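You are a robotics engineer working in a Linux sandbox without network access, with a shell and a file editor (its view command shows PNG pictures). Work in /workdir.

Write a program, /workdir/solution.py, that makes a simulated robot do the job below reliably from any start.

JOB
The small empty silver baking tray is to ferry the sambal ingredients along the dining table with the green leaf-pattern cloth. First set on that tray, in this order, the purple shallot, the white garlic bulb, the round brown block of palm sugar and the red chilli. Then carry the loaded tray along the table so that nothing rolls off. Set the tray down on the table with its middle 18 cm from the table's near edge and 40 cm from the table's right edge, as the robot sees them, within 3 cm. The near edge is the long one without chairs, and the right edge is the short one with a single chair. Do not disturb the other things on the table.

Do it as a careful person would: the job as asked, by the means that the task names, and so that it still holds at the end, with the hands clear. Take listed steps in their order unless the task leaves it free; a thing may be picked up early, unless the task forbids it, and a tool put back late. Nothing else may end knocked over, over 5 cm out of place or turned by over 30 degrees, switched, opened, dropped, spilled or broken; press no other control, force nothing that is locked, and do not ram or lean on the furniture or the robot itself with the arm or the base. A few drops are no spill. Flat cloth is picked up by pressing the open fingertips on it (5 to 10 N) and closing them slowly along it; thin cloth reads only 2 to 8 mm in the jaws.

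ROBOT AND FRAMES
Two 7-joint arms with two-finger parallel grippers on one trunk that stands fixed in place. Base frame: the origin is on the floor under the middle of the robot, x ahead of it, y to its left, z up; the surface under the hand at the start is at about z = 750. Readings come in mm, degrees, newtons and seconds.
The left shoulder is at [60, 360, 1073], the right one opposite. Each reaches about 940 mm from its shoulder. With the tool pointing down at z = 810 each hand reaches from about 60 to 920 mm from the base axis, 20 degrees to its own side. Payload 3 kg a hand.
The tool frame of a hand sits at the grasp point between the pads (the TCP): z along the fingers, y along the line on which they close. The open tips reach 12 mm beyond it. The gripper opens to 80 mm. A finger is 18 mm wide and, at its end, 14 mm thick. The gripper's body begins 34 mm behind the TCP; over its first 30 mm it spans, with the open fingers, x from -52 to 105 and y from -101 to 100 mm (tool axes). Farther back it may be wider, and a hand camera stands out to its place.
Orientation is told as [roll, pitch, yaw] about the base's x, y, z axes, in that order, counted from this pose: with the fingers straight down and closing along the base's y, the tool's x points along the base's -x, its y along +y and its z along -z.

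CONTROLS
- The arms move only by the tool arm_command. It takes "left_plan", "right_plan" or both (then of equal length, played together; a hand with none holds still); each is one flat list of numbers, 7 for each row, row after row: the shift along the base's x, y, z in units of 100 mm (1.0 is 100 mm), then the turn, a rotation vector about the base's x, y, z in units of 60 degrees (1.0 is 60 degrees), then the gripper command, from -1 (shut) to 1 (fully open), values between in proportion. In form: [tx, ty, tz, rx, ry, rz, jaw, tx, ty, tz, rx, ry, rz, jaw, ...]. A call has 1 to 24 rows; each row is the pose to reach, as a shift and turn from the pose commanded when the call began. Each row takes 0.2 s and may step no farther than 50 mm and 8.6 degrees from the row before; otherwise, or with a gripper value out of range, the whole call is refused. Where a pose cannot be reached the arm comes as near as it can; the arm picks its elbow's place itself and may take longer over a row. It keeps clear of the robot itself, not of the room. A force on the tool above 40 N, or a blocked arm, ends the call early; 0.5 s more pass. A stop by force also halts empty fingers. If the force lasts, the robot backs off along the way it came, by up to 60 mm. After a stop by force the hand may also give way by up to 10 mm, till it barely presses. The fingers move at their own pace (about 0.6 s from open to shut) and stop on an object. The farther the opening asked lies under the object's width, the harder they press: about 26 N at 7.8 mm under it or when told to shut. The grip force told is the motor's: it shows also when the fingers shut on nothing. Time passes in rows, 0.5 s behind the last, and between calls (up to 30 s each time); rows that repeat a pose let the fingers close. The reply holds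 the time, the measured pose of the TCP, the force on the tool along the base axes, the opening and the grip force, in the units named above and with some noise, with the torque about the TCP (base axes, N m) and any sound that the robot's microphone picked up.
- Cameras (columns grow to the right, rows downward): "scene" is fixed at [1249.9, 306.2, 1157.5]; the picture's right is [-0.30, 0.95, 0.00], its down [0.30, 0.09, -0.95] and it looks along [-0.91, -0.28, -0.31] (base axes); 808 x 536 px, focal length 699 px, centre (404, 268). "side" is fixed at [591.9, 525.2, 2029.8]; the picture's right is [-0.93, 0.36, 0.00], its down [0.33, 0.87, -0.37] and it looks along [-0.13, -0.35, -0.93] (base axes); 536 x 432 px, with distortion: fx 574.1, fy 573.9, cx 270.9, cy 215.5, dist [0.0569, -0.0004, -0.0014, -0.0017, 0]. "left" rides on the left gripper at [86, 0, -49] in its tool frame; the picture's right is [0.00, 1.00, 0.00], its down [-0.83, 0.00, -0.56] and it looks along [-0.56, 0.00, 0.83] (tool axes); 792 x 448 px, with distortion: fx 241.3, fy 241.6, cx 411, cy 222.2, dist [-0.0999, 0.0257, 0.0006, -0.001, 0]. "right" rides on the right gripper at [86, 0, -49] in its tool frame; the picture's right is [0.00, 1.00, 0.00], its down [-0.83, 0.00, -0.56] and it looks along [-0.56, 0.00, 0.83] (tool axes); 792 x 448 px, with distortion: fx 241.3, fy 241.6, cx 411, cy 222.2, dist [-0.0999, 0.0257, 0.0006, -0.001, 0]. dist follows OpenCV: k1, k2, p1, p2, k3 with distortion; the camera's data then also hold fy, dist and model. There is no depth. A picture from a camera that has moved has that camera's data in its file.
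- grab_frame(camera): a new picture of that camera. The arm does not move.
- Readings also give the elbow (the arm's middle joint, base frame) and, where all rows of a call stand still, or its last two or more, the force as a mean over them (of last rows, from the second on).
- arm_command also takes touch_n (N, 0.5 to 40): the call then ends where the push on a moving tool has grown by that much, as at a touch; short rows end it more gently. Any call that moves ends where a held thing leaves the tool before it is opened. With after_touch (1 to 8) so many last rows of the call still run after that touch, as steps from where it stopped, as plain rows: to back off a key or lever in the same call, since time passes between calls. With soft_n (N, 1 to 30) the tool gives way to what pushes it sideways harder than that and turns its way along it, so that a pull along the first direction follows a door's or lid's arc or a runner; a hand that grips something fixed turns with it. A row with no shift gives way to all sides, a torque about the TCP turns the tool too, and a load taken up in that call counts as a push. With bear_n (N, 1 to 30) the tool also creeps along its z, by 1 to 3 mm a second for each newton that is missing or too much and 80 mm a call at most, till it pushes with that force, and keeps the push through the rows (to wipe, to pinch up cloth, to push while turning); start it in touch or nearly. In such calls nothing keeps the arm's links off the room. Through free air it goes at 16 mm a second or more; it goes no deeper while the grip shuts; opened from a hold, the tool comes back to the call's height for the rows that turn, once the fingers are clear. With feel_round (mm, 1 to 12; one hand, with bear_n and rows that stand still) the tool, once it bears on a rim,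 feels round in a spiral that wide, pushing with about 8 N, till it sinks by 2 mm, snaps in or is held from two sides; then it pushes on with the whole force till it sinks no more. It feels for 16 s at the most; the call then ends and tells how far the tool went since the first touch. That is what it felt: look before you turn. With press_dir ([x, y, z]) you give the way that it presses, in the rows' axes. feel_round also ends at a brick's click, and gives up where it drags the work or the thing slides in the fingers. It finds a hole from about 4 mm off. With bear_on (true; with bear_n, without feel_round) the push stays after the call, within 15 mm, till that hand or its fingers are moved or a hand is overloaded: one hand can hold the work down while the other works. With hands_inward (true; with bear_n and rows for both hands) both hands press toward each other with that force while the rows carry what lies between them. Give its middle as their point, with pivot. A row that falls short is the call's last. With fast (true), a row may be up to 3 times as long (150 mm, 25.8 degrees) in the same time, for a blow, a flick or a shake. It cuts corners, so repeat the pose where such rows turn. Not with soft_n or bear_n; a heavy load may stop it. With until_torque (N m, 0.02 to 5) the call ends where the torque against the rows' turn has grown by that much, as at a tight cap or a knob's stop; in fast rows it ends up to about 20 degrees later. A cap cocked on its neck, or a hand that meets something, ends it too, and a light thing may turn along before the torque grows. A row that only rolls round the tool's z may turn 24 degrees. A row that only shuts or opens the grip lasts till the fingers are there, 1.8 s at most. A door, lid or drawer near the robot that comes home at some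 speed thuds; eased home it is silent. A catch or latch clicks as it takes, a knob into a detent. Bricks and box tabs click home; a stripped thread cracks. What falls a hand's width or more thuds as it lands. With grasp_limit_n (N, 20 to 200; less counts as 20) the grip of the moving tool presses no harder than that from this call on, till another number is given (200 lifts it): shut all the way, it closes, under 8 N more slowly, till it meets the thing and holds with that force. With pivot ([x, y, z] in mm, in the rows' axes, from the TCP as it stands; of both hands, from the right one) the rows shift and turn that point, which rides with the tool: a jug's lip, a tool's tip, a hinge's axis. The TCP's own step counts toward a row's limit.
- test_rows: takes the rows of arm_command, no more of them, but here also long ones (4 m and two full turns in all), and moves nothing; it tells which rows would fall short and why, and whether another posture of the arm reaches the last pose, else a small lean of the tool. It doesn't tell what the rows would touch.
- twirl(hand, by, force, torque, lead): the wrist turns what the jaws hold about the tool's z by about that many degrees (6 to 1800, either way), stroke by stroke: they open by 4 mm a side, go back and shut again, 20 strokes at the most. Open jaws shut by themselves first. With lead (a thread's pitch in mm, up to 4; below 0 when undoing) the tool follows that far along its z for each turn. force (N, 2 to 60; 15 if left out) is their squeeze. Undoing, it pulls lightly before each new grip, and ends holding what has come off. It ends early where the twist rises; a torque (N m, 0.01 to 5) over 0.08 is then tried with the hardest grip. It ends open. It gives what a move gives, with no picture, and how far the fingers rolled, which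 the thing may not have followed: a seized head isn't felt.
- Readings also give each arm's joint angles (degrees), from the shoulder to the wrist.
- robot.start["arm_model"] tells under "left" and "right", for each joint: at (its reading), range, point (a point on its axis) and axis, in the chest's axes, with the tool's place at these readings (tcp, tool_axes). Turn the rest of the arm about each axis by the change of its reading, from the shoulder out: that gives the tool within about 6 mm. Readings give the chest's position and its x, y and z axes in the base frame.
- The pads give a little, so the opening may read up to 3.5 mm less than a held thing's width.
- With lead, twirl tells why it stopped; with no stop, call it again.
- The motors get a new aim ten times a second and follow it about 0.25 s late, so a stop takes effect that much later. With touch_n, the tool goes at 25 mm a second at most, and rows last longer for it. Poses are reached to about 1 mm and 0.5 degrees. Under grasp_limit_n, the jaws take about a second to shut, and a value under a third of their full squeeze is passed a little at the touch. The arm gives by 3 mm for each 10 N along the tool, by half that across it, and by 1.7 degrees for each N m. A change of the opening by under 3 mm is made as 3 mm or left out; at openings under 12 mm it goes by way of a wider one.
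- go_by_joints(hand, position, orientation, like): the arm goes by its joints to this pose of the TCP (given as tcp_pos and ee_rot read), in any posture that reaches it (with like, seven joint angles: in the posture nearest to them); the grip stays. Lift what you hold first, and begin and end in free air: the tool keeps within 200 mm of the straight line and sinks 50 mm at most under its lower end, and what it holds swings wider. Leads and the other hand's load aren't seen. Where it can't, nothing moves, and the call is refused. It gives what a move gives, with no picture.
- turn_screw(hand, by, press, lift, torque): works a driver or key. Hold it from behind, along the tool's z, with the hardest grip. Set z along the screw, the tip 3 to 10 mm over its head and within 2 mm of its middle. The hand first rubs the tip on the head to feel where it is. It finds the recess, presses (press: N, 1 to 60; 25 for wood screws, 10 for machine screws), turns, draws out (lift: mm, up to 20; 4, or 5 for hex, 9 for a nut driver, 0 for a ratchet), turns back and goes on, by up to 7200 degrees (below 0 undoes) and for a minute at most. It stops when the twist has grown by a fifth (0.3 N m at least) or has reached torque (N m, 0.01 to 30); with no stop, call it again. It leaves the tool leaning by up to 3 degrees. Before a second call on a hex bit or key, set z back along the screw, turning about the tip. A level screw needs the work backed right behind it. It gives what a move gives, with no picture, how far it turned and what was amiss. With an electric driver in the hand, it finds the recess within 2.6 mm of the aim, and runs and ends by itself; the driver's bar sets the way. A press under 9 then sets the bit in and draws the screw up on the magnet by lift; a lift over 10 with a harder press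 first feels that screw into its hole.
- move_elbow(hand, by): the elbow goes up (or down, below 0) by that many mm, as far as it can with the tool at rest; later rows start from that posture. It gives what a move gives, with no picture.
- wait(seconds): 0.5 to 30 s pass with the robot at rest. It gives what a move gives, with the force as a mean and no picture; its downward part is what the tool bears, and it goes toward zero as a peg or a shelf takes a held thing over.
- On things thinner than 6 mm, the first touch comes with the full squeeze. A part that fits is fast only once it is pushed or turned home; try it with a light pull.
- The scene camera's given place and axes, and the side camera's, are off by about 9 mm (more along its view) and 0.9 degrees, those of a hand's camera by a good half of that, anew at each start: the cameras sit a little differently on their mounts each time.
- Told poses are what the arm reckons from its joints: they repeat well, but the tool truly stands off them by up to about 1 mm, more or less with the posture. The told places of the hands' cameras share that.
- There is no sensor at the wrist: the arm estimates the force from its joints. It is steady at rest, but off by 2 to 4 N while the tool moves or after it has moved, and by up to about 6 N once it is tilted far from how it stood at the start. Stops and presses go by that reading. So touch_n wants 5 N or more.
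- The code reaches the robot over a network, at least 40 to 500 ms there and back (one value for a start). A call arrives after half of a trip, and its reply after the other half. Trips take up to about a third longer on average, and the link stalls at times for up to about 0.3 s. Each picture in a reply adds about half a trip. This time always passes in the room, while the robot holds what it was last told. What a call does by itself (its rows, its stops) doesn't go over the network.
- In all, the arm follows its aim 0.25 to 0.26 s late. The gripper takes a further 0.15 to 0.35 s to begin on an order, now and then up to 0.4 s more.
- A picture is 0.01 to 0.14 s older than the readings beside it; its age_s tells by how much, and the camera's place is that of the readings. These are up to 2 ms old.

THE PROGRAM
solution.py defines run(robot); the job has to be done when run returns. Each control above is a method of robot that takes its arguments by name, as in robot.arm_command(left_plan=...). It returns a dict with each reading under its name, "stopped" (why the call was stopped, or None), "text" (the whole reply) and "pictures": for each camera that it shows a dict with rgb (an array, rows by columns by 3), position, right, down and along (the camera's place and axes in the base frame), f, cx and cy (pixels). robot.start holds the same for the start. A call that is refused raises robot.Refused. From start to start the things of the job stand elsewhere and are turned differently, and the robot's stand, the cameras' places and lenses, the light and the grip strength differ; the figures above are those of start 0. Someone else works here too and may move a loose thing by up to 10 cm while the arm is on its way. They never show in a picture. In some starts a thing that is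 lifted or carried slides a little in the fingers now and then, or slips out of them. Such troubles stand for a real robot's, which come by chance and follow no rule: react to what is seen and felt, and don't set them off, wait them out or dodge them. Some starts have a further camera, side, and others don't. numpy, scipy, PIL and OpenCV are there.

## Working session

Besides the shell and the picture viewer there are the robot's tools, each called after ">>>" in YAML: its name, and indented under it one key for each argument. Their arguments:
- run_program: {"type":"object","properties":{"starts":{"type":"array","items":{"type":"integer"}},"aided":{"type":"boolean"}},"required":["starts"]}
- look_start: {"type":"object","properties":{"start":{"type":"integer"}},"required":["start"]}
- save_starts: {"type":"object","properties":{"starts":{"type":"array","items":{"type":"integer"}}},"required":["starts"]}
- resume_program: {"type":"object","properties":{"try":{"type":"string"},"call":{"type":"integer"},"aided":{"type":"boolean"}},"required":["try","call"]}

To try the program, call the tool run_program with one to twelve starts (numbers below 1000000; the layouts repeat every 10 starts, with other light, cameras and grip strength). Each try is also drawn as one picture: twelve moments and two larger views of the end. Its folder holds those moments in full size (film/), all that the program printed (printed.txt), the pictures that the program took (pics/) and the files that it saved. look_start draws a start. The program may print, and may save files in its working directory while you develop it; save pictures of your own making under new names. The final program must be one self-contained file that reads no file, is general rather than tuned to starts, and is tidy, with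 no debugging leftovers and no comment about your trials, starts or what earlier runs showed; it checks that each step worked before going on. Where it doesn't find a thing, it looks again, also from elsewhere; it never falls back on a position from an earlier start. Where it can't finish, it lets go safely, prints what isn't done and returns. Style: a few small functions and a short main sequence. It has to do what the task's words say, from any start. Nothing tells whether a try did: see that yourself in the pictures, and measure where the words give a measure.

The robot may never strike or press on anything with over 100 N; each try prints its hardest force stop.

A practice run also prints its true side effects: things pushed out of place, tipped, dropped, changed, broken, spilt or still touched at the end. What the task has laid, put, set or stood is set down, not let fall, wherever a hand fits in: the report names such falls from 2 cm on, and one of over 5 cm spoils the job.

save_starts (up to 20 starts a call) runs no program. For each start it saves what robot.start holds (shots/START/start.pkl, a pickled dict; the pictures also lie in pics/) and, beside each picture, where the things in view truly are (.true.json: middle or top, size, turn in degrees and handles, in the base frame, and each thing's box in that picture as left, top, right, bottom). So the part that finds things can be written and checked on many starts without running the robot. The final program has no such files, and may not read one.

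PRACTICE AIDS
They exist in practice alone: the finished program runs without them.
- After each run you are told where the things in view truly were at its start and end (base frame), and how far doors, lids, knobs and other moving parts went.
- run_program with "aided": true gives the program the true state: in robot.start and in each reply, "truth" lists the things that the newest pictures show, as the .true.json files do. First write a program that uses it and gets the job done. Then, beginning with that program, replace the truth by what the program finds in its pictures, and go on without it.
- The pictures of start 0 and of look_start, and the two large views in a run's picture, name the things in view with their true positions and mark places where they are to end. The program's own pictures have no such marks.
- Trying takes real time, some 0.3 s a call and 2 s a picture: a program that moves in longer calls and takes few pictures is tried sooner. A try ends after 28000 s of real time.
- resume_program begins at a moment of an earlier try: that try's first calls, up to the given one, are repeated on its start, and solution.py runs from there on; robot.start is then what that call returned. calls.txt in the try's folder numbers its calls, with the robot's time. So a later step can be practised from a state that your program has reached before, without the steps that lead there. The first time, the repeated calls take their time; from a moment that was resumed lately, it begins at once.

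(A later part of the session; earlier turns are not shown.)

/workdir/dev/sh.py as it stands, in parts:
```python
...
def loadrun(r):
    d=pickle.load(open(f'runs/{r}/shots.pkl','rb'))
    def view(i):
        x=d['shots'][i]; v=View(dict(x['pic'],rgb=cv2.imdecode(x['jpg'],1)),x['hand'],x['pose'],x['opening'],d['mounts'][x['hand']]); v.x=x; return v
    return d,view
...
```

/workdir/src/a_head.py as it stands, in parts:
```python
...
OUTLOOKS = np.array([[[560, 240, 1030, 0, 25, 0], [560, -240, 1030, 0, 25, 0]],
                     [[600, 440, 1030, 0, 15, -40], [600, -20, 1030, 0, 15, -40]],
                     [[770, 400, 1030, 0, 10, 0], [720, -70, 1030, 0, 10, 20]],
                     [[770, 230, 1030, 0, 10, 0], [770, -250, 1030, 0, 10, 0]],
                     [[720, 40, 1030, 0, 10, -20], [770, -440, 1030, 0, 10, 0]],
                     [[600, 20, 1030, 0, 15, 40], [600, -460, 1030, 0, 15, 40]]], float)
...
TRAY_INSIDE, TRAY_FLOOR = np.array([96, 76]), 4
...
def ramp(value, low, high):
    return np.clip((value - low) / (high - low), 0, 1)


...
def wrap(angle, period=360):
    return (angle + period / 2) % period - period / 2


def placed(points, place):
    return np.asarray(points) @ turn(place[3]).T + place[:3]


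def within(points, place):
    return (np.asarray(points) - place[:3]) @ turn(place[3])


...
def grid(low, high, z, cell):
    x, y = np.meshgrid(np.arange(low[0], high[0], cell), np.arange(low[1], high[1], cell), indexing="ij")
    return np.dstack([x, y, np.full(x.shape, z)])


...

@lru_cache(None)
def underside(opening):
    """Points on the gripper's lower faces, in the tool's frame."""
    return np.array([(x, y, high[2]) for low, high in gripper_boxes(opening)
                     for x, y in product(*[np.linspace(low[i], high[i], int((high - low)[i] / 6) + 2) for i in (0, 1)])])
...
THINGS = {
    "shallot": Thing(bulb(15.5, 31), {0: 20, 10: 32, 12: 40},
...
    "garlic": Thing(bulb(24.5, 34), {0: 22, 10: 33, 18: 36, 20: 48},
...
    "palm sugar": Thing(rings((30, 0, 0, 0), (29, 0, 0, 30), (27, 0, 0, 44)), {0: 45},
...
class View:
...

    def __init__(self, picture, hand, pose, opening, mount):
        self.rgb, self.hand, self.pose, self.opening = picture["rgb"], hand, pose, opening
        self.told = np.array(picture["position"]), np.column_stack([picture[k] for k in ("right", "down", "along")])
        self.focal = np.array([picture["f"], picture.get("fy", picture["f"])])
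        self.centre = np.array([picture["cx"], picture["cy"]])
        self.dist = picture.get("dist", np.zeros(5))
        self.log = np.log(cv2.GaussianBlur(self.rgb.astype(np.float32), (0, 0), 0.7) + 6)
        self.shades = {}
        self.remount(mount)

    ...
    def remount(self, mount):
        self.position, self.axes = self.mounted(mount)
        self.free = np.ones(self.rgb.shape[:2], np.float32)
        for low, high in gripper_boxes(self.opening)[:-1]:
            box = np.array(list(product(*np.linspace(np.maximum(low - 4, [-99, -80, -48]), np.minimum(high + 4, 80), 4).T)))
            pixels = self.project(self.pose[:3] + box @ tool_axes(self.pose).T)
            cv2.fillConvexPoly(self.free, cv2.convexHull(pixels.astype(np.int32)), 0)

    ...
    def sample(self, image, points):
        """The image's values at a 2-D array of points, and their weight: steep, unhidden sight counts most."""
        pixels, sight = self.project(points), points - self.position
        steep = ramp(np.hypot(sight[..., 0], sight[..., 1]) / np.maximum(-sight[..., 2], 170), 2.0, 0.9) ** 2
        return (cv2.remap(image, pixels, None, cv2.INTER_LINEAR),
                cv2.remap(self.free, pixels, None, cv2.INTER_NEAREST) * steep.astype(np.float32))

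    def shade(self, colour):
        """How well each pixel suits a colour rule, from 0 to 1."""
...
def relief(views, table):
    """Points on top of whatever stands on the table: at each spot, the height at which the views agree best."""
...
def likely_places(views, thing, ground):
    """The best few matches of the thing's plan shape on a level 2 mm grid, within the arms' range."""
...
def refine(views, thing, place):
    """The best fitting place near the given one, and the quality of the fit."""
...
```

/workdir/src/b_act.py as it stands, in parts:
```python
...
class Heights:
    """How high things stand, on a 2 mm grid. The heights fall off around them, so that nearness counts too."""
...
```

```bash
cd /workdir && grep -h "garlic\|PLAN\|STOP\|SOUND\|TEST" runs/009_start1/log.txt runs/009_start2/log.txt | grep -v "TRUTH" | cut -c1-190 | head -50; echo; cat runs/009_start7/log.txt | grep -v "TRUTH.*tilt [01]$" | cut -c1-190 | grep "garlic\|PLAN\|STOP\|SOUND\|TEST" | head -40; cat runs/009_start1/log.txt | cut -c1-190 | sed -n '/PLAN tray/,$p' | grep -v "TRUTH [sgpc][hal]"
```

```text
[15]   locate garlic #0+12 True [ 501.4 -169.9  750.1    0. ] q [0.2, 0.2, 0.7] err [1.4 0.1] 
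[15] PLAN shallot Grip(hand='left', point=(0, 0, 16.0), roll=0, pitch=0, yaw=0) [601.8 105.6 750.1  30. ] destinations 0.3s
[51] PLAN garlic Grip(hand='left', point=(0, 0, 19.0), roll=0, pitch=0, yaw=0) [ 501.4 -169.9  750.1   15. ] destinations 0.2s
[55]   locate garlic #17+1 True [ 500.4 -170.4  750.1    0. ] q [0.76] err [ 0.4 -0.4] 
[56]   locate garlic #18+1 True [ 501.  -169.9  750.1    0. ] q [0.65] err [1.  0.1] 
[74]   locate garlic #20+1 True [427.8 163.2 754.1 -14.9] q [0.4, 0.16, 0.28, 0.16] err [0.8 0.2] 
[74] PLAN palm sugar Grip(hand='left', point=(0, 0, 28.0), roll=0, pitch=0, yaw=0) [604.3 -18.2 750.1 -15. ] destinations 0.3s
[97] PLAN chilli Grip(hand='left', point=(0, 0, 14.5), roll=0, pitch=0, yaw=0) [424.4 -89.  750.1   8.9] destinations 0.4s
[123] PLAN tray Grip(hand='right', point=(-98, 0, 18.0), roll=3, pitch=0, yaw=-90) [472.2 141.8 750.1  90. ] destinations 0.1s
[177]   locate garlic #35+12 True [ 516.9 -207.1  754.1  -14.9] q [0.55] err [ 0.9 -0.1] 
[18]   locate garlic #0+12 True [591.   -7.2 751.5   0. ] q [0.17, 0.18, 0.64] err [2.  0.8] 
[18] PLAN shallot Grip(hand='left', point=(0, 0, 16.0), roll=0, pitch=0, yaw=0) [527.4   4.1 751.5 -60. ] destinations 0.3s
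[76] PLAN garlic Grip(hand='left', point=(0, 0, 19.0), roll=0, pitch=0, yaw=0) [591.   -7.2 751.5 -45. ] destinations 0.3s
[81]   locate garlic #18+1 True [590.   -7.2 751.5   0. ] q [0.68] err [1.  0.8] 
[83]   locate garlic #19+1 True [590.2  -7.7 751.5   0. ] q [0.63] err [1.2 0.3] 
[102]   locate garlic #21+1 True [536.6 164.9 755.5 -14.8] q [0.44] err [ 1.6 -0.1] 
[102] TEST right hand would fall short: row 4, 5, 6 (row 4: the arm would meet the other arm; short by 68.0 mm and 6.0 degrees; no clear posture reaches the last pose from here; it does with
[102] TEST right hand would fall short: row 4, 5, 6 (row 4: the arm would meet the other arm; short by 78.0 mm and 3.0 degrees; no clear posture reaches the last pose from here; it does with
[102] TEST right hand would fall short: row 4, 5, 6 (row 4: the arm would meet the other arm; short by 76.0 mm and 28.0 degrees; no clear posture reaches the last pose from here; it does wit
[102] TEST right hand would fall short: row 4, 5, 6 (row 4: the arm would meet the other arm; short by 73.0 mm and 3.0 degrees; no clear posture reaches the last pose from here; it does with
[102] PLAN palm sugar Grip(hand='right', point=(0, 0, 28.8), roll=0, pitch=-8, yaw=0) [ 831.4 -132.2  751.5  -30. ] halfway 0.2s
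[156]   locate garlic #27+12 True [537.4 165.1 755.5 -14.8] q [0.54] err [2.4 0.1] 
[191] PLAN palm sugar Grip(hand='right', point=(0, 0, 28.0), roll=0, pitch=0, yaw=0) [ 589.2 -148.1  751.5   30. ] destinations 0.3s
[252]   locate garlic #53+12 True [537.3 164.8 755.5 -14.8] q [0.53] err [ 2.3 -0.2] 

[22]   locate garlic #0+12 True [ 574.3 -201.4  749.9    0. ] q [0.11, 0.19, 0.65] err [1.3 0.6] 
[22] PLAN shallot Grip(hand='left', point=(0, 0, 16.0), roll=0, pitch=0, yaw=0) [486.  204.8 749.9 -60. ] destinations 1.0s
[67] PLAN garlic Grip(hand='left', point=(0, 0, 19.0), roll=0, pitch=0, yaw=0) [ 574.3 -201.4  749.9  -15. ] destinations 0.6s
[73]   locate garlic #17+1 True [ 573.9 -201.1  749.9    0. ] q [0.68] err [0.9 0.9] 
[75]   locate garlic #18+1 True [ 574.7 -201.3  749.9    0. ] q [0.57] err [1.7 0.7] 
[100]   locate garlic #20+1 False [471.3 366.5 749.9 -15.8] q [0.15, 0.18, 0.23, 0.08] err  
[102]   locate garlic #21+1 False [471.3 366.5 749.9 -15.8] q [0.22, 0.17, 0.18, 0.22] err  
[127]   locate garlic #22+12 True [471.3 367.3 753.9 -15.8] q [0.35, 0.19, 0.19, 0.35] err [1.3 0.3] 
[127] TEST right hand would fall short: row 1, 2, 3, 4, 5, 6 (row 1: the arm would meet the other arm; short by 103.0 mm and 19.0 degrees; another posture of the arm reaches the last pose)
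[127] TEST right hand would fall short: row 1, 2, 3, 4, 5, 6 (row 1: the arm would meet the other arm; short by 81.0 mm and 15.0 degrees; another posture of the arm reaches the last pose)
[127] PLAN palm sugar Grip(hand='left', point=(0, 0, 29.2), roll=0, pitch=12, yaw=0) [475.9  31.7 749.9 -45. ] destinations 0.4s
[166] PLAN chilli Grip(hand='right', point=(0, 0, 14.5), roll=0, pitch=0, yaw=180) [737.5 -99.7 749.9 217. ] halfway 3.3s
[226]   locate garlic #45+12 False [471.3 367.3 753.9 -15.8] q [0.28, 0.19, 0.11, 0.19] err  
[254]   locate garlic #57+12 False [471.3 367.3 753.9 -15.8] q [0.24, 0.17, 0.18, 0.18] err  
[284]   locate garlic #69+12 True [471.5 367.4 753.9 -15.8] q [0.29, 0.1, 0.18, 0.19] err [1.5 0.4] 
[320]   locate garlic #83+12 False [471.5 367.4 753.9 -15.8] q [0.27, 0.19, 0.12, 0.2] err  
[349]   locate garlic #95+12 False [471.5 367.4 753.9 -15.8] q [0.24, 0.16, 0.17, 0.18] err  
[378]   locate garlic #107+12 True [471.3 367.2 753.9   0. ] q [0.33, 0.33, 0.09, 0.18] err [1.3 0.2] 
[414]   locate garlic #121+12 False [471.3 367.2 753.9   0. ] q [0.28, 0.17, 0.11, 0.2] err  
[443]   locate garlic #133+12 False [471.3 367.2 753.9   0. ] q [0.26, 0.16, 0.16, 0.17] err  
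[471]   locate garlic #145+12 True [471.3 367.6 753.9   0. ] q [0.31, 0.18, 0.17, 0.31] err [1.3 0.6] 
[507]   locate garlic #159+12 True [470.9 367.7 753.9   0. ] q [0.3, 0.17, 0.19, 0.19] err [0.9 0.7] 
[541]   locate garlic #173+12 True [470.8 367.6 753.9   0. ] q [0.29, 0.19, 0.19, 0.12] err [0.8 0.6] 
[123] PLAN tray Grip(hand='right', point=(-98, 0, 18.0), roll=3, pitch=0, yaw=-90) [472.2 141.8 750.1  90. ] destinations 0.1s
[133]   locate tray #32+1 True [470.9 141.6 750.1  90.3] q [0.78] err [-0.1 -0.4] 
[134]   locate tray #33+1 True [470.5 142.9 750.1  90. ] q [0.73] err [-0.5  0.9] 
[140]      . right [470.6, 44.8, 767.2] [2.5, -0.4, 0.1] open 4.3 F [-0.1, 0.0, -1.1] grip 24.3 
[142]      . right [539.8, -248.4, 798.9] [2.9, 0.0, 0.0] open 4.3 F [-0.7, 0.2, -3.5] grip 24.2 
[147]      . right [558.5, -326.5, 798.1] [3.3, -0.1, 0.0] open 4.3 F [0.3, 1.0, -3.1] grip 24.6 
[149]      . right [558.9, -325.2, 767.4] [3.1, -0.2, 0.0] open 4.3 F [-0.2, 1.5, -2.9] grip 24.5 touch
[157]   locate tray #34+1 True [ 559.8 -227.4  750.1   90.2] q [0.75] err [-0.2  0.6] 
[177]   locate tray #35+12 True [ 560.3 -227.5  750.1   89.4] q [0.71] err [0.3 0.5] 
[177]   locate shallot #35+12 True [ 611.3 -213.9  754.1   15. ] q [0.69] err [1.3 0.1] 
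[177]   locate garlic #35+12 True [ 516.9 -207.1  754.1  -14.9] q [0.55] err [ 0.9 -0.1] 
[177]   locate palm sugar #35+12 True [ 562.7 -250.6  754.1    0. ] q [0.48, 0.14, 0.13, 0.48] err [ 1.7 -0.6] 
[177]   locate chilli #35+12 True [ 558.9 -164.4  754.1   -2.9] q [0.55] err [-10.1  -1.4] 
[188] END table [ 378.2 -627.8  750.1    0. ] goal [ 558.2 -227.8  750.1]
```

```bash
cd /workdir && cat src/a_head.py src/b_act.py > dev/sol.py && cat > dev/t5.py <<'EOF'
import sys; sys.path.insert(0,'dev')
from sh import *
rows=[]
for r in ('009_start0','009_start1','009_start2','009_start7'):
    d,view=loadrun(r); row=[]
    for i,x in enumerate(d['shots']):
        t=x['truth'].get('garlic bulb')
        if t and t['centre'][2]==778 and x['held'] is None and 870<x['pose'][2]<1000 and np.linalg.norm(x['pose'][:2]-t['centre'][:2])<130 and len(row)<2:
            v=view(i); p=np.r_[t['centre'][:2],754,0]; G=placed(grid((-60,-60),(60,60),17,.6),p)
            L=v.sample(v.log,G)[0]; rr=L[...,0]-L[...,1]; b=L[...,2]-L[...,1]
            g=lambda a:cv2.cvtColor(np.clip(a*255,0,255).astype(np.uint8),cv2.COLOR_GRAY2BGR)
            row.append(np.hstack([np.clip(v.sample(v.rgb,G)[0][...,::-1]*1.3,0,255).astype(np.uint8),g((rr-b)*1.5+.2),g((L[...,1]-3.5)/2),g(v.sample(v.shade(THINGS['garlic'].colour),G)[0])]))
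            print(r,i,round(refine([v],THINGS['garlic'],p)[1],2))
    rows.append(np.hstack(row+[row[0]*0]*(2-len(row))))
cv2.imwrite('dev/m1.png',np.vstack(rows))
EOF
python3 dev/t5.py
```

```text
009_start0 20 0.24
009_start0 21 0.21
009_start1 20 0.4
009_start1 21 0.4
009_start2 21 0.44
009_start2 22 0.44
009_start7 20 0.15
009_start7 21 0.23
```

View /workdir/dev/m1.png

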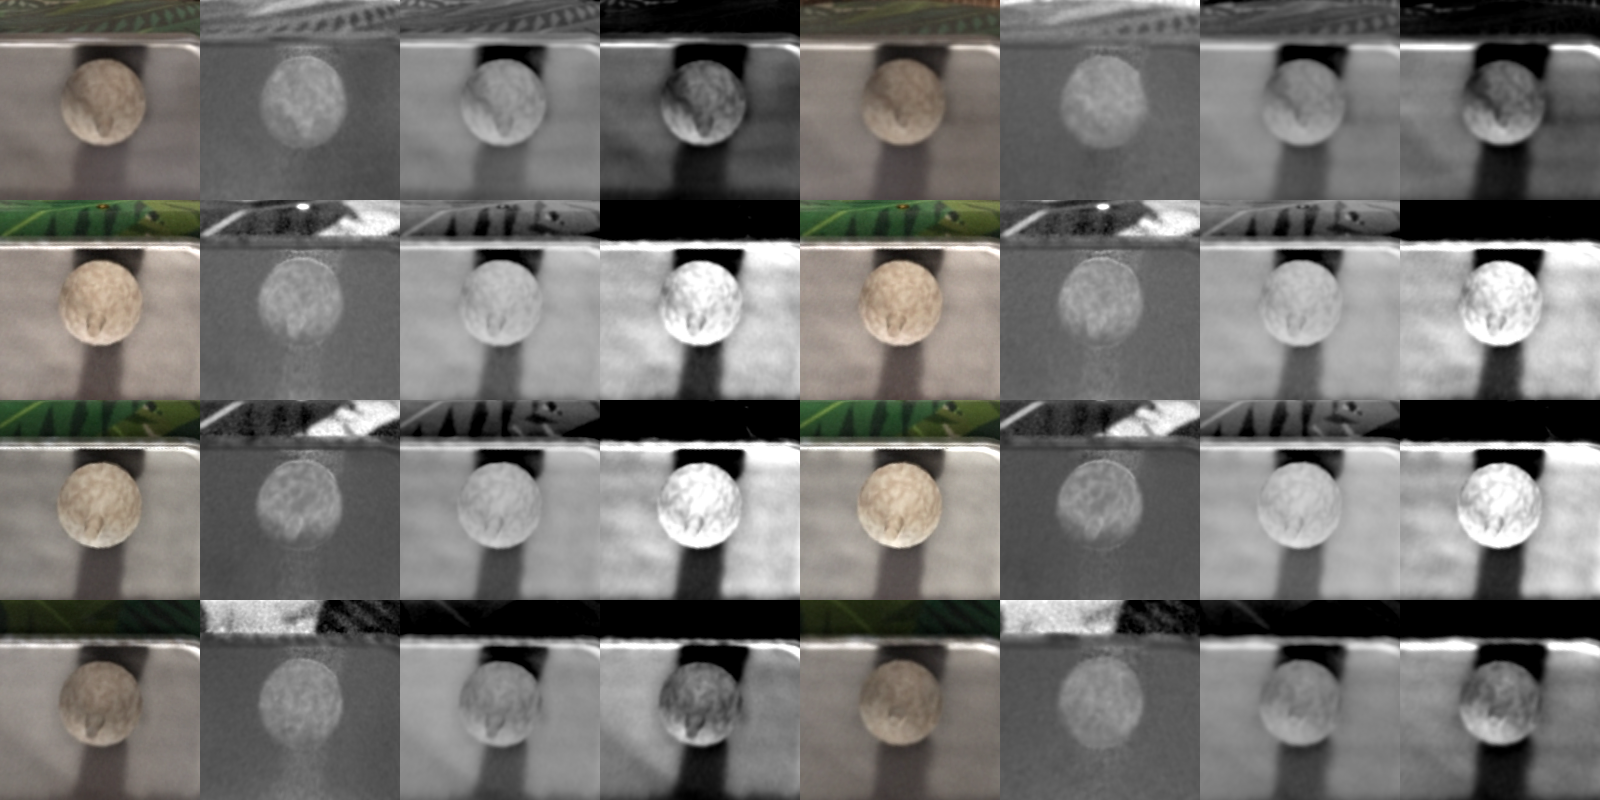

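```bash
cd /workdir && python3 - <<'EOF'
s=open('src/a_head.py').read()
s=s.replace('''    def __init__(self, picture, hand, pose, opening, mount):''','''    def __init__(self, picture, hand, pose, opening, mount, table):''')
s=s.replace('''        self.shades = {}
        self.remount(mount)''','''        self.table, self.shades = table, {}
        self.remount(mount)''')
s=s.replace('''        """The image's values at a 2-D array of points, and their weight: steep, unhidden sight counts most."""''','''        """The image's values at a 2-D array of points, and their weight: steep, unhidden sight of the table counts most."""''')
s=s.replace('''        return (cv2.remap(image, pixels, None, cv2.INTER_LINEAR),''','''        if self.table is not None:
            behind = self.position + sight * (self.table[2] - self.position[2]) / sight[..., 2:]
            steep *= within(behind, self.table)[..., :2].min(-1) > 0
        return (cv2.remap(image, pixels, None, cv2.INTER_LINEAR),''')
s=s.replace('''

@lru_cache(None)
def solid(''','''# On the silver tray the garlic stands out only by its warmer tint.
ON_TRAY = {"garlic": THINGS["garlic"]._replace(
    colour=lambda r, b, _: 3 * ramp(r - b, -.1, .7) * ramp(r + b, -.35, -.2) * ramp(r, .45, .35))}


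@lru_cache(None)
def solid(''')
open('src/a_head.py','w').write(s)
s=open('dev/sh.py').read()
s=s.replace("d['mounts'][x['hand']]);","d['mounts'][x['hand']],d['table']);")
open('dev/sh.py','w').write(s)
EOF
cat src/a_head.py src/b_act.py > dev/sol.py; sed -n '/^THINGS/,/^def solid/p' src/a_head.py; cat > dev/t6.py <<'EOF'
import sys; sys.path.insert(0,'dev')
from sh import *
ims=[]
for r in ('009_start0','009_start1','009_start2','009_start7'):
    d,view=loadrun(r); S=d['shots']; print(r)
    i=0; surveys=0
    while i<len(S):
        x=S[i]; sv=abs(x['pose'][:3]-OUTLOOKS[0,0,:3]).max()<5 and x['hand']=='left'
        V=[view(k) for k in range(i,i+(12 if sv else 1))]; T=S[i+len(V)-1]['truth']; t=T.get('garlic bulb'); tr=T['cake tin']
        trp=np.r_[tr['centre'][:2],d['table'][2],tr['yaw']]
        near=np.linalg.norm(x['pose'][:2]-trp[:2])<130
        if (sv and surveys<3) or (not sv and near):
            p,q=refine(V,THINGS['tray'],trp); o=f"  #{i}+{len(V)} z{x['pose'][2]:.0f} tray {p[:2]-trp[:2]} {wrap(p[3]-trp[3],180):.1f} q{q:.2f}"
            if t and t['centre'][2]==778 and (sv or x['pose'][2]>870):
                p=np.r_[t['centre'][:2],d['table'][2]+4,0]; pp,q=refine(V,ON_TRAY['garlic'],p)
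                R=[refine(V,ON_TRAY['garlic'],c) for c in likely_places(V,ON_TRAY['garlic'],placed(grid(-TRAY_INSIDE,TRAY_INSIDE,4,2),trp))]
                o+=f" garlic {(pp-p)[:2]} q{q:.2f} cands "+str([(int(np.linalg.norm((a-p)[:2])),round(float(b),2)) for a,b in R])
            print(o)
            if sv and surveys==0:
                H=Heights(d['table'][2],relief(V,d['table'])); ims.append(cv2.applyColorMap(np.clip((H.map-d['table'][2])*2,0,255).astype(np.uint8)[50:420,150:900][::-1,::-1],cv2.COLORMAP_TURBO))
        surveys+=sv; i+=len(V)
cv2.imwrite('dev/m1.png',np.vstack([np.hstack(ims[i:i+2]) for i in range(0,len(ims)//2*2,2)]))
EOF
python3 dev/t6.py
```

```text
THINGS = {
    "shallot": Thing(bulb(15.5, 31), {0: 20, 10: 32, 12: 40},
                     lambda r, b, _: ramp(r, .15, .4) * ramp(r, 1.45, 1.2) * ramp(b, -.22, -.08), 0, (0, 0, 16), 32, .42),
    "garlic": Thing(bulb(24.5, 34), {0: 22, 10: 33, 18: 36, 20: 48},
                    lambda r, b, light: ramp(r + b, -.25, -.1) * ramp(r, .35, .25) * ramp(light, .3, .9), 0, (0, 0, 19), 50, .29),
    "palm sugar": Thing(rings((30, 0, 0, 0), (29, 0, 0, 30), (27, 0, 0, 44)), {0: 45},
                        lambda r, b, _: ramp(r, .12, .35) * ramp(r, 1.15, .95) * ramp(b, -.15, -.3), 0, (0, 0, 28), 60, .35),
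    "chilli": Thing(rings((7, -35, 0, 8), (7.5, -15, 0, 8), (6, 15, 0, 8), (4, 38, 0, 7), (1.2, 61, 0, 6)), {0: 16},
                    lambda r, b, _: ramp(r, .3, .9) * ramp(b, .06, -.02) * ramp(b, -.6, -.45), 360, (0, 0, 14.5), 14, .32),
    "tray": Thing(rings(*[(16, x * 84, y * 64, 22) for x, y in product((-1, 1), repeat=2)]), {4: 22, 5: TRAY_FLOOR},
                  lambda r, b, _: ramp(r + b, -.22, -.06) * ramp(abs(r - b), .4, .25), 180, (98, 0, 18), 4, .43),
}
# On the silver tray the garlic stands out only by its warmer tint.
ON_TRAY = {"garlic": THINGS["garlic"]._replace(
    colour=lambda r, b, _: 3 * ramp(r - b, -.1, .7) * ramp(r + b, -.35, -.2) * ramp(r, .45, .35))}


@lru_cache(None)
def solid(name):
009_start0
  #0+12 z1030 tray [2.3 1.1] -0.1 q0.67
  #14+1 z790 tray [-0.9  0.2] 0.5 q0.56
  #15+1 z902 tray [0.3 1. ] 0.2 q0.74
  #16+1 z902 tray [0.7 1.3] 0.6 q0.73
  #19+1 z792 tray [6.2 1.8] -1.2 q0.40
  #20+1 z902 tray [1.9 1.4] -0.5 q0.73 garlic [-2.1  2.4] q0.32 cands [(134, 0.19), (123, 0.06), (3, 0.32)]
  #21+1 z972 tray [0.8 1.3] -0.5 q0.67 garlic [-0.7  2. ] q0.26 cands [(112, 0.1), (117, 0.12), (1, 0.26)]
  #22+12 z1031 tray [1.5 1.3] -0.1 q0.68 garlic [4.5 1.3] q0.20 cands [(101, 0.09), (108, 0.23), (4, 0.2)]
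  #37+1 z802 tray [1.3 1.3] -1.0 q0.53
  #38+1 z902 tray [1.2 1.2] -0.2 q0.72 garlic [1.7 1.2] q0.31 cands [(56, 0.23), (1, 0.31), (120, 0.26)]
  #39+1 z902 tray [1. 1.] -0.1 q0.73 garlic [1.3 1.6] q0.30 cands [(56, 0.24), (2, 0.3), (120, 0.25)]
  #42+1 z818 tray [-0.5  1.9] 0.6 q0.55
  #43+1 z902 tray [0.4 1.5] -0.5 q0.73 garlic [-11.7  14.5] q0.23 cands [(23, 0.27), (17, 0.22), (74, 0.18)]
  #44+1 z902 tray [0.6 1.6] -0.3 q0.73 garlic [-13.    7.3] q0.15 cands [(23, 0.3), (17, 0.22), (73, 0.18)]
  #45+1 z892 tray [-0.3  0.8] -0.3 q0.69 garlic [2.7 3.9] q0.37 cands [(55, 0.13), (128, 0.18), (4, 0.37)]
  #46+1 z805 tray [-4.  -0.4] -3.1 q0.22
  #47+1 z901 tray [-0.7  1.6] 0.1 q0.78 garlic [-1.9  1.8] q0.30 cands [(125, 0.3), (87, 0.25), (82, 0.19)]
  #48+12 z1029 tray [-0.4  1.8] -0.3 q0.74 garlic [-17.6   2.6] q0.16 cands [(105, 0.14), (96, 0.08), (62, 0.21)]
009_start1
  #0+12 z1030 tray [ 2.  -0.8] 0.1 q0.71
  #14+1 z807 tray [-1.8 -0. ] 1.8 q0.67
  #15+1 z900 tray [ 1.3 -0.7] 0.3 q0.76
  #16+1 z900 tray [ 1.3 -0.5] 0.4 q0.76
  #19+1 z793 tray [-2.6 -0.1] 1.1 q0.69
  #20+1 z901 tray [-0.   0.3] 0.7 q0.76 garlic [-2.   0.5] q0.30 cands [(94, 0.14), (86, 0.14), (2, 0.3)]
  #21+1 z901 tray [0.  0.3] 0.4 q0.76 garlic [-1.9  0.8] q0.30 cands [(96, 0.14), (82, 0.15), (1, 0.3)]
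  #24+1 z801 tray [1.1 0.8] -0.2 q0.71
  #25+1 z900 tray [ 0.9 -0.1] -0.0 q0.80 garlic [-12.    1.5] q0.20 cands [(60, 0.26), (121, 0.29), (32, 0.27)]
  #26+1 z900 tray [ 0.9 -0.2] -0.0 q0.80 garlic [-1.2 -0.8] q0.25 cands [(60, 0.24), (32, 0.28), (121, 0.29)]
  #29+1 z814 tray [0.7 0.2] -0.0 q0.83
  #30+1 z901 tray [1.1 0.1] 0.4 q0.80 garlic [-11.4   4.2] q0.23 cands [(85, 0.17), (73, 0.17), (51, 0.33)]
  #31+1 z901 tray [1.3 0.1] -0.0 q0.80 garlic [-11.5  14.4] q0.30 cands [(13, 0.26), (71, 0.19), (51, 0.32)]
  #32+1 z890 tray [-0.1 -0.5] 0.1 q0.78 garlic [18.8 -0.9] q0.40 cands [(18, 0.4), (123, 0.42), (18, 0.4)]
  #33+1 z804 tray [-0.5  1. ] 0.0 q0.73
  #34+1 z900 tray [-0.2  0.7] 0.2 q0.75 garlic [17.6 -0. ] q0.45 cands [(120, 0.44), (81, 0.26), (16, 0.46)]
  #35+12 z1030 tray [0.5 0.4] -0.5 q0.71 garlic [-13.6  16.6] q0.23 cands [(108, 0.2), (60, 0.29), (80, 0.12)]
009_start2
  #0+12 z1030 tray [2.7 0.1] 0.2 q0.74
  #14+1 z789 tray [ 2.3 -0.4] 4.9 q0.36
  #15+1 z892 tray [2.  0.6] 0.4 q0.74
  #16+1 z901 tray [1.7 0.8] 0.4 q0.74
  #17+1 z901 tray [2.2 0.8] -0.1 q0.73
  #20+1 z793 tray [-1.1 -0.5] 0.8 q0.58
  #21+1 z901 tray [ 1. -0.] 0.3 q0.72 garlic [-0.9  0.3] q0.33 cands [(113, 0.11), (85, 0.13), (1, 0.33)]
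  #22+1 z901 tray [1.1 0. ] -0.0 q0.74 garlic [-0.9  0.5] q0.34 cands [(122, 0.14), (95, 0.13), (1, 0.34)]
  #27+12 z1031 tray [2.7 0.4] -0.1 q0.76 garlic [-12.4  -0.2] q0.21 cands [(112, 0.15), (108, 0.15), (12, 0.21)]
  #53+12 z1030 tray [2.9 0.4] -0.2 q0.74 garlic [-11.9   1.9] q0.20 cands [(113, 0.16), (108, 0.14), (14, 0.21)]
009_start7
  #0+12 z1030 tray [1.9 0. ] 0.3 q0.62
  #14+1 z788 tray [0.2 0.8] 0.2 q0.57
  #15+1 z900 tray [2.3 0.6] -0.5 q0.75
  #16+1 z900 tray [2.3 0.8] -0.4 q0.73
  #19+1 z791 tray [-1.6  0.3] 0.1 q0.66
  #20+1 z900 tray [0.3 0.7] -0.4 q0.69 garlic [-0.4  0.8] q0.31 cands [(90, 0.12), (110, 0.17), (0, 0.31)]
  #21+1 z970 tray [1.3 0.7] -0.1 q0.66 garlic [-0.3  0.8] q0.28 cands [(130, 0.11), (106, 0.18), (0, 0.28)]
  #22+12 z1029 tray [2.3 0.1] -0.0 q0.59 garlic [-2.7  0.2] q0.20 cands [(126, 0.09), (110, 0.16), (2, 0.2)]
  #37+1 z801 tray [ 2. -0.] -0.1 q0.79
  #38+1 z900 tray [1.4 0.6] 0.1 q0.75 garlic [1.4 0.5] q0.26 cands [(1, 0.26), (41, 0.2), (111, 0.25)]
  #39+1 z900 tray [1.3 0.6] -0.1 q0.75 garlic [1.  0.2] q0.27 cands [(1, 0.27), (40, 0.22), (111, 0.24)]
  #45+12 z1030 tray [ 2.1 -0.1] -0.2 q0.58 garlic [-4.2 -0.3] q0.18 cands [(98, 0.15), (109, 0.17), (4, 0.18)]
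  #57+1 z1080 tray [ 1.  -0.4] -0.0 q0.69 garlic [-16.9  -8.1] q0.19 cands [(55, 0.29), (111, 0.29), (16, 0.22)]
  #71+1 z989 tray [1.7 0.9] 0.3 q0.72 garlic [-14.   -5.7] q0.19 cands [(98, 0.24), (27, 0.23), (101, 0.37)]
  #95+1 z1080 tray [ 1.2 -0.3] 0.0 q0.71 garlic [-3.4 -0.3] q0.20 cands [(57, 0.27), (116, 0.18), (17, 0.22)]
  #109+1 z990 tray [1.3 0.9] 0.4 q0.72 garlic [-14.4   2.9] q0.22 cands [(14, 0.22), (25, 0.23), (101, 0.34)]
  #133+1 z1080 tray [ 1.2 -0. ] -0.1 q0.70 garlic [-3.7 -0.5] q0.24 cands [(106, 0.18), (54, 0.31), (3, 0.24)]
  #147+1 z990 tray [1.7 1. ] -0.2 q0.73 garlic [-14.    4.9] q0.22 cands [(118, 0.17), (29, 0.27), (101, 0.37)]
```

View /workdir/dev/m1.png

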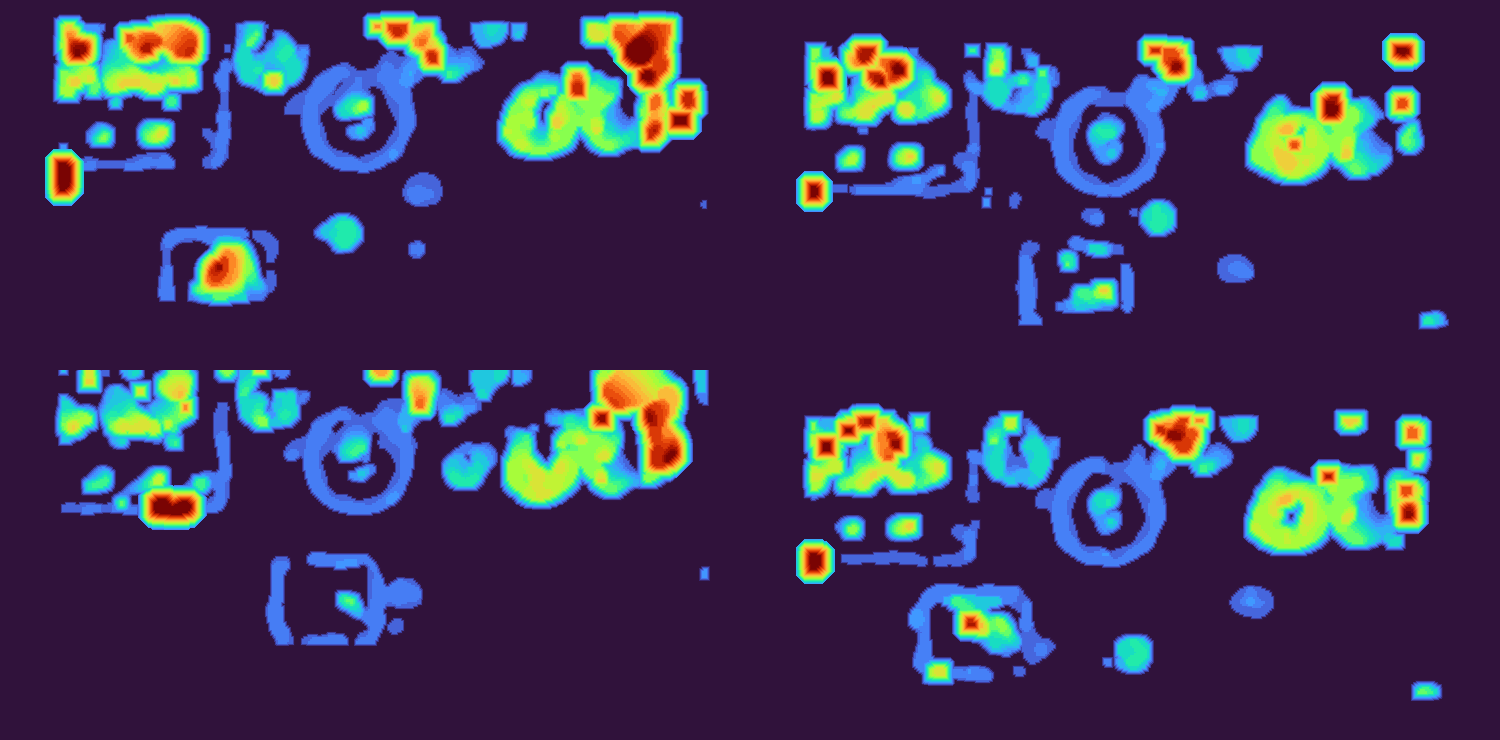

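```bash
cd /workdir && cat > dev/t7.py <<'EOF'
import sys; sys.path.insert(0,'dev')
from sh import *
mask=lambda r,b: ramp(r+b,-.3,-.15)*ramp(r,.42,.3)
RULES={'light':THINGS['garlic'].colour,
 'sum':lambda r,b,l: mask(r,b)*(ramp(l,.3,.9)+2*ramp(r-b,-.1,.7)),
 'log':lambda r,b,l: mask(r,b)*(0.7*np.log(np.clip(l,.25,1.5)/.25)+2*ramp(r-b,-.1,.7)),
 'prod':lambda r,b,l: mask(r,b)*(np.log(np.clip(l,.2,1.5)/.2)*2*ramp(r-b,-.1,.6)),
 'prod2':lambda r,b,l: mask(r,b)*(np.clip(l,0,1.3)*3*ramp(r-b,0,.6)),
}
res={k:([],[],[]) for k in RULES}
for r in sys.argv[1:]:
    d,view=loadrun(r); S=d['shots']; i=0; surveys=0
    while i<len(S):
        x=S[i]; sv=abs(x['pose'][:3]-OUTLOOKS[0,0,:3]).max()<5 and x['hand']=='left'
        n=12 if sv else 1; T=S[i+n-1]['truth']; t=T.get('garlic bulb'); tr=T['cake tin']
        trp=np.r_[tr['centre'][:2],d['table'][2],tr['yaw']]
        near=np.linalg.norm(x['pose'][:2]-trp[:2])<130 and 870<x['pose'][2]<980 and not x['held']
        if (sv and surveys<3) or (not sv and near):
            V=[view(k) for k in range(i,i+n)]; p=np.r_[t['centre'][:2],d['table'][2]+4,0]
            for k,rule in RULES.items():
                th=THINGS['garlic']._replace(colour=rule)
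                R=[refine(V,th,c) for c in likely_places(V,th,placed(grid(-TRAY_INSIDE,TRAY_INSIDE,4,2),trp))]
                F=[q for a,q in R if np.linalg.norm((a-p)[:2])>25 and (abs(within(a[:3],trp)[:2])<TRAY_INSIDE-18).all()]
                res[k][1].append(max(F+[0]))
                if t['centre'][2]==778:
                    pp,q=refine(V,th,p+[2,-2,0,0]); res[k][0].append(q); res[k][2].append(np.linalg.norm((pp-p)[:2]))
        surveys+=sv; i+=n
np.set_printoptions(precision=2)
for k,(a,b,e) in res.items(): print(k,'\n true',np.array(a),'\n false',np.sort(b)[::-1][:12],'\n err',np.round(e).astype(int))
EOF
python3 dev/t7.py 009_start0 009_start1 009_start2 009_start7
```

```text
light 
 true [0.24 0.2  0.43 0.28 0.27 0.37 0.38 0.3  0.45 0.53 0.4  0.4  0.43 0.43 0.59 0.59 0.38 0.46 0.55 0.44 0.43 0.54 0.53 0.15 0.22 0.35 0.3  0.29 0.28] 
 false [0.24 0.23 0.22 0.22 0.18 0.17 0.16 0.14 0.07 0.   0.   0.  ] 
 err [2 2 2 1 1 2 2 1 2 2 1 1 1 1 1 1 0 1 1 2 2 2 2 2 1 1 1 2 1]
sum 
 true [0.43 0.37 0.54 0.48 0.47 0.44 0.45 0.5  0.65 0.6  0.55 0.55 0.59 0.58 0.63 0.62 0.62 0.67 0.57 0.62 0.61 0.61 0.61 0.33 0.41 0.47 0.47 0.47 0.36] 
 false [0.28 0.27 0.27 0.26 0.26 0.26 0.25 0.25 0.25 0.25 0.24 0.23] 
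 err [2 2 2 1 1 2 2 2 2 2 1 1 1 1 1 1 1 1 1 1 1 2 2 2 1 1 1 2 1]
log 
 true [0.43 0.36 0.53 0.52 0.51 0.48 0.49 0.6  0.65 0.56 0.46 0.47 0.57 0.56 0.58 0.57 0.61 0.66 0.55 0.53 0.53 0.55 0.53 0.35 0.4  0.49 0.52 0.52 0.42] 
 false [0.33 0.32 0.32 0.29 0.29 0.29 0.28 0.28 0.27 0.27 0.26 0.26] 
 err [2 2 3 1 1 2 2 3 2 2 0 1 1 1 0 1 1 1 1 1 1 2 2 1 1 1 1 1 1]
prod 
 true [0.46 0.4  0.57 0.56 0.55 0.67 0.66 0.6  0.66 0.64 0.63 0.63 0.74 0.74 0.86 0.86 0.72 0.81 0.84 0.65 0.65 0.66 0.64 0.41 0.45 0.54 0.57 0.57 0.51] 
 false [0.19 0.19 0.19 0.19 0.18 0.18 0.17 0.17 0.17 0.16 0.16 0.14] 
 err [2 2 2 1 1 2 2 2 2 2 0 1 0 0 1 1 1 1 1 1 1 2 2 1 1 1 1 1 1]
prod2 
 true [0.32 0.28 0.34 0.34 0.34 0.37 0.37 0.32 0.39 0.36 0.49 0.49 0.48 0.47 0.52 0.51 0.48 0.54 0.49 0.5  0.49 0.41 0.41 0.29 0.32 0.3  0.34 0.34 0.26] 
 false [0.13 0.12 0.11 0.1  0.1  0.1  0.1  0.09 0.   0.   0.   0.  ] 
 err [2 2 2 1 2 2 2 2 2 2 0 0 0 1 1 1 1 1 1 1 1 2 2 1 1 1 1 1 1]
```

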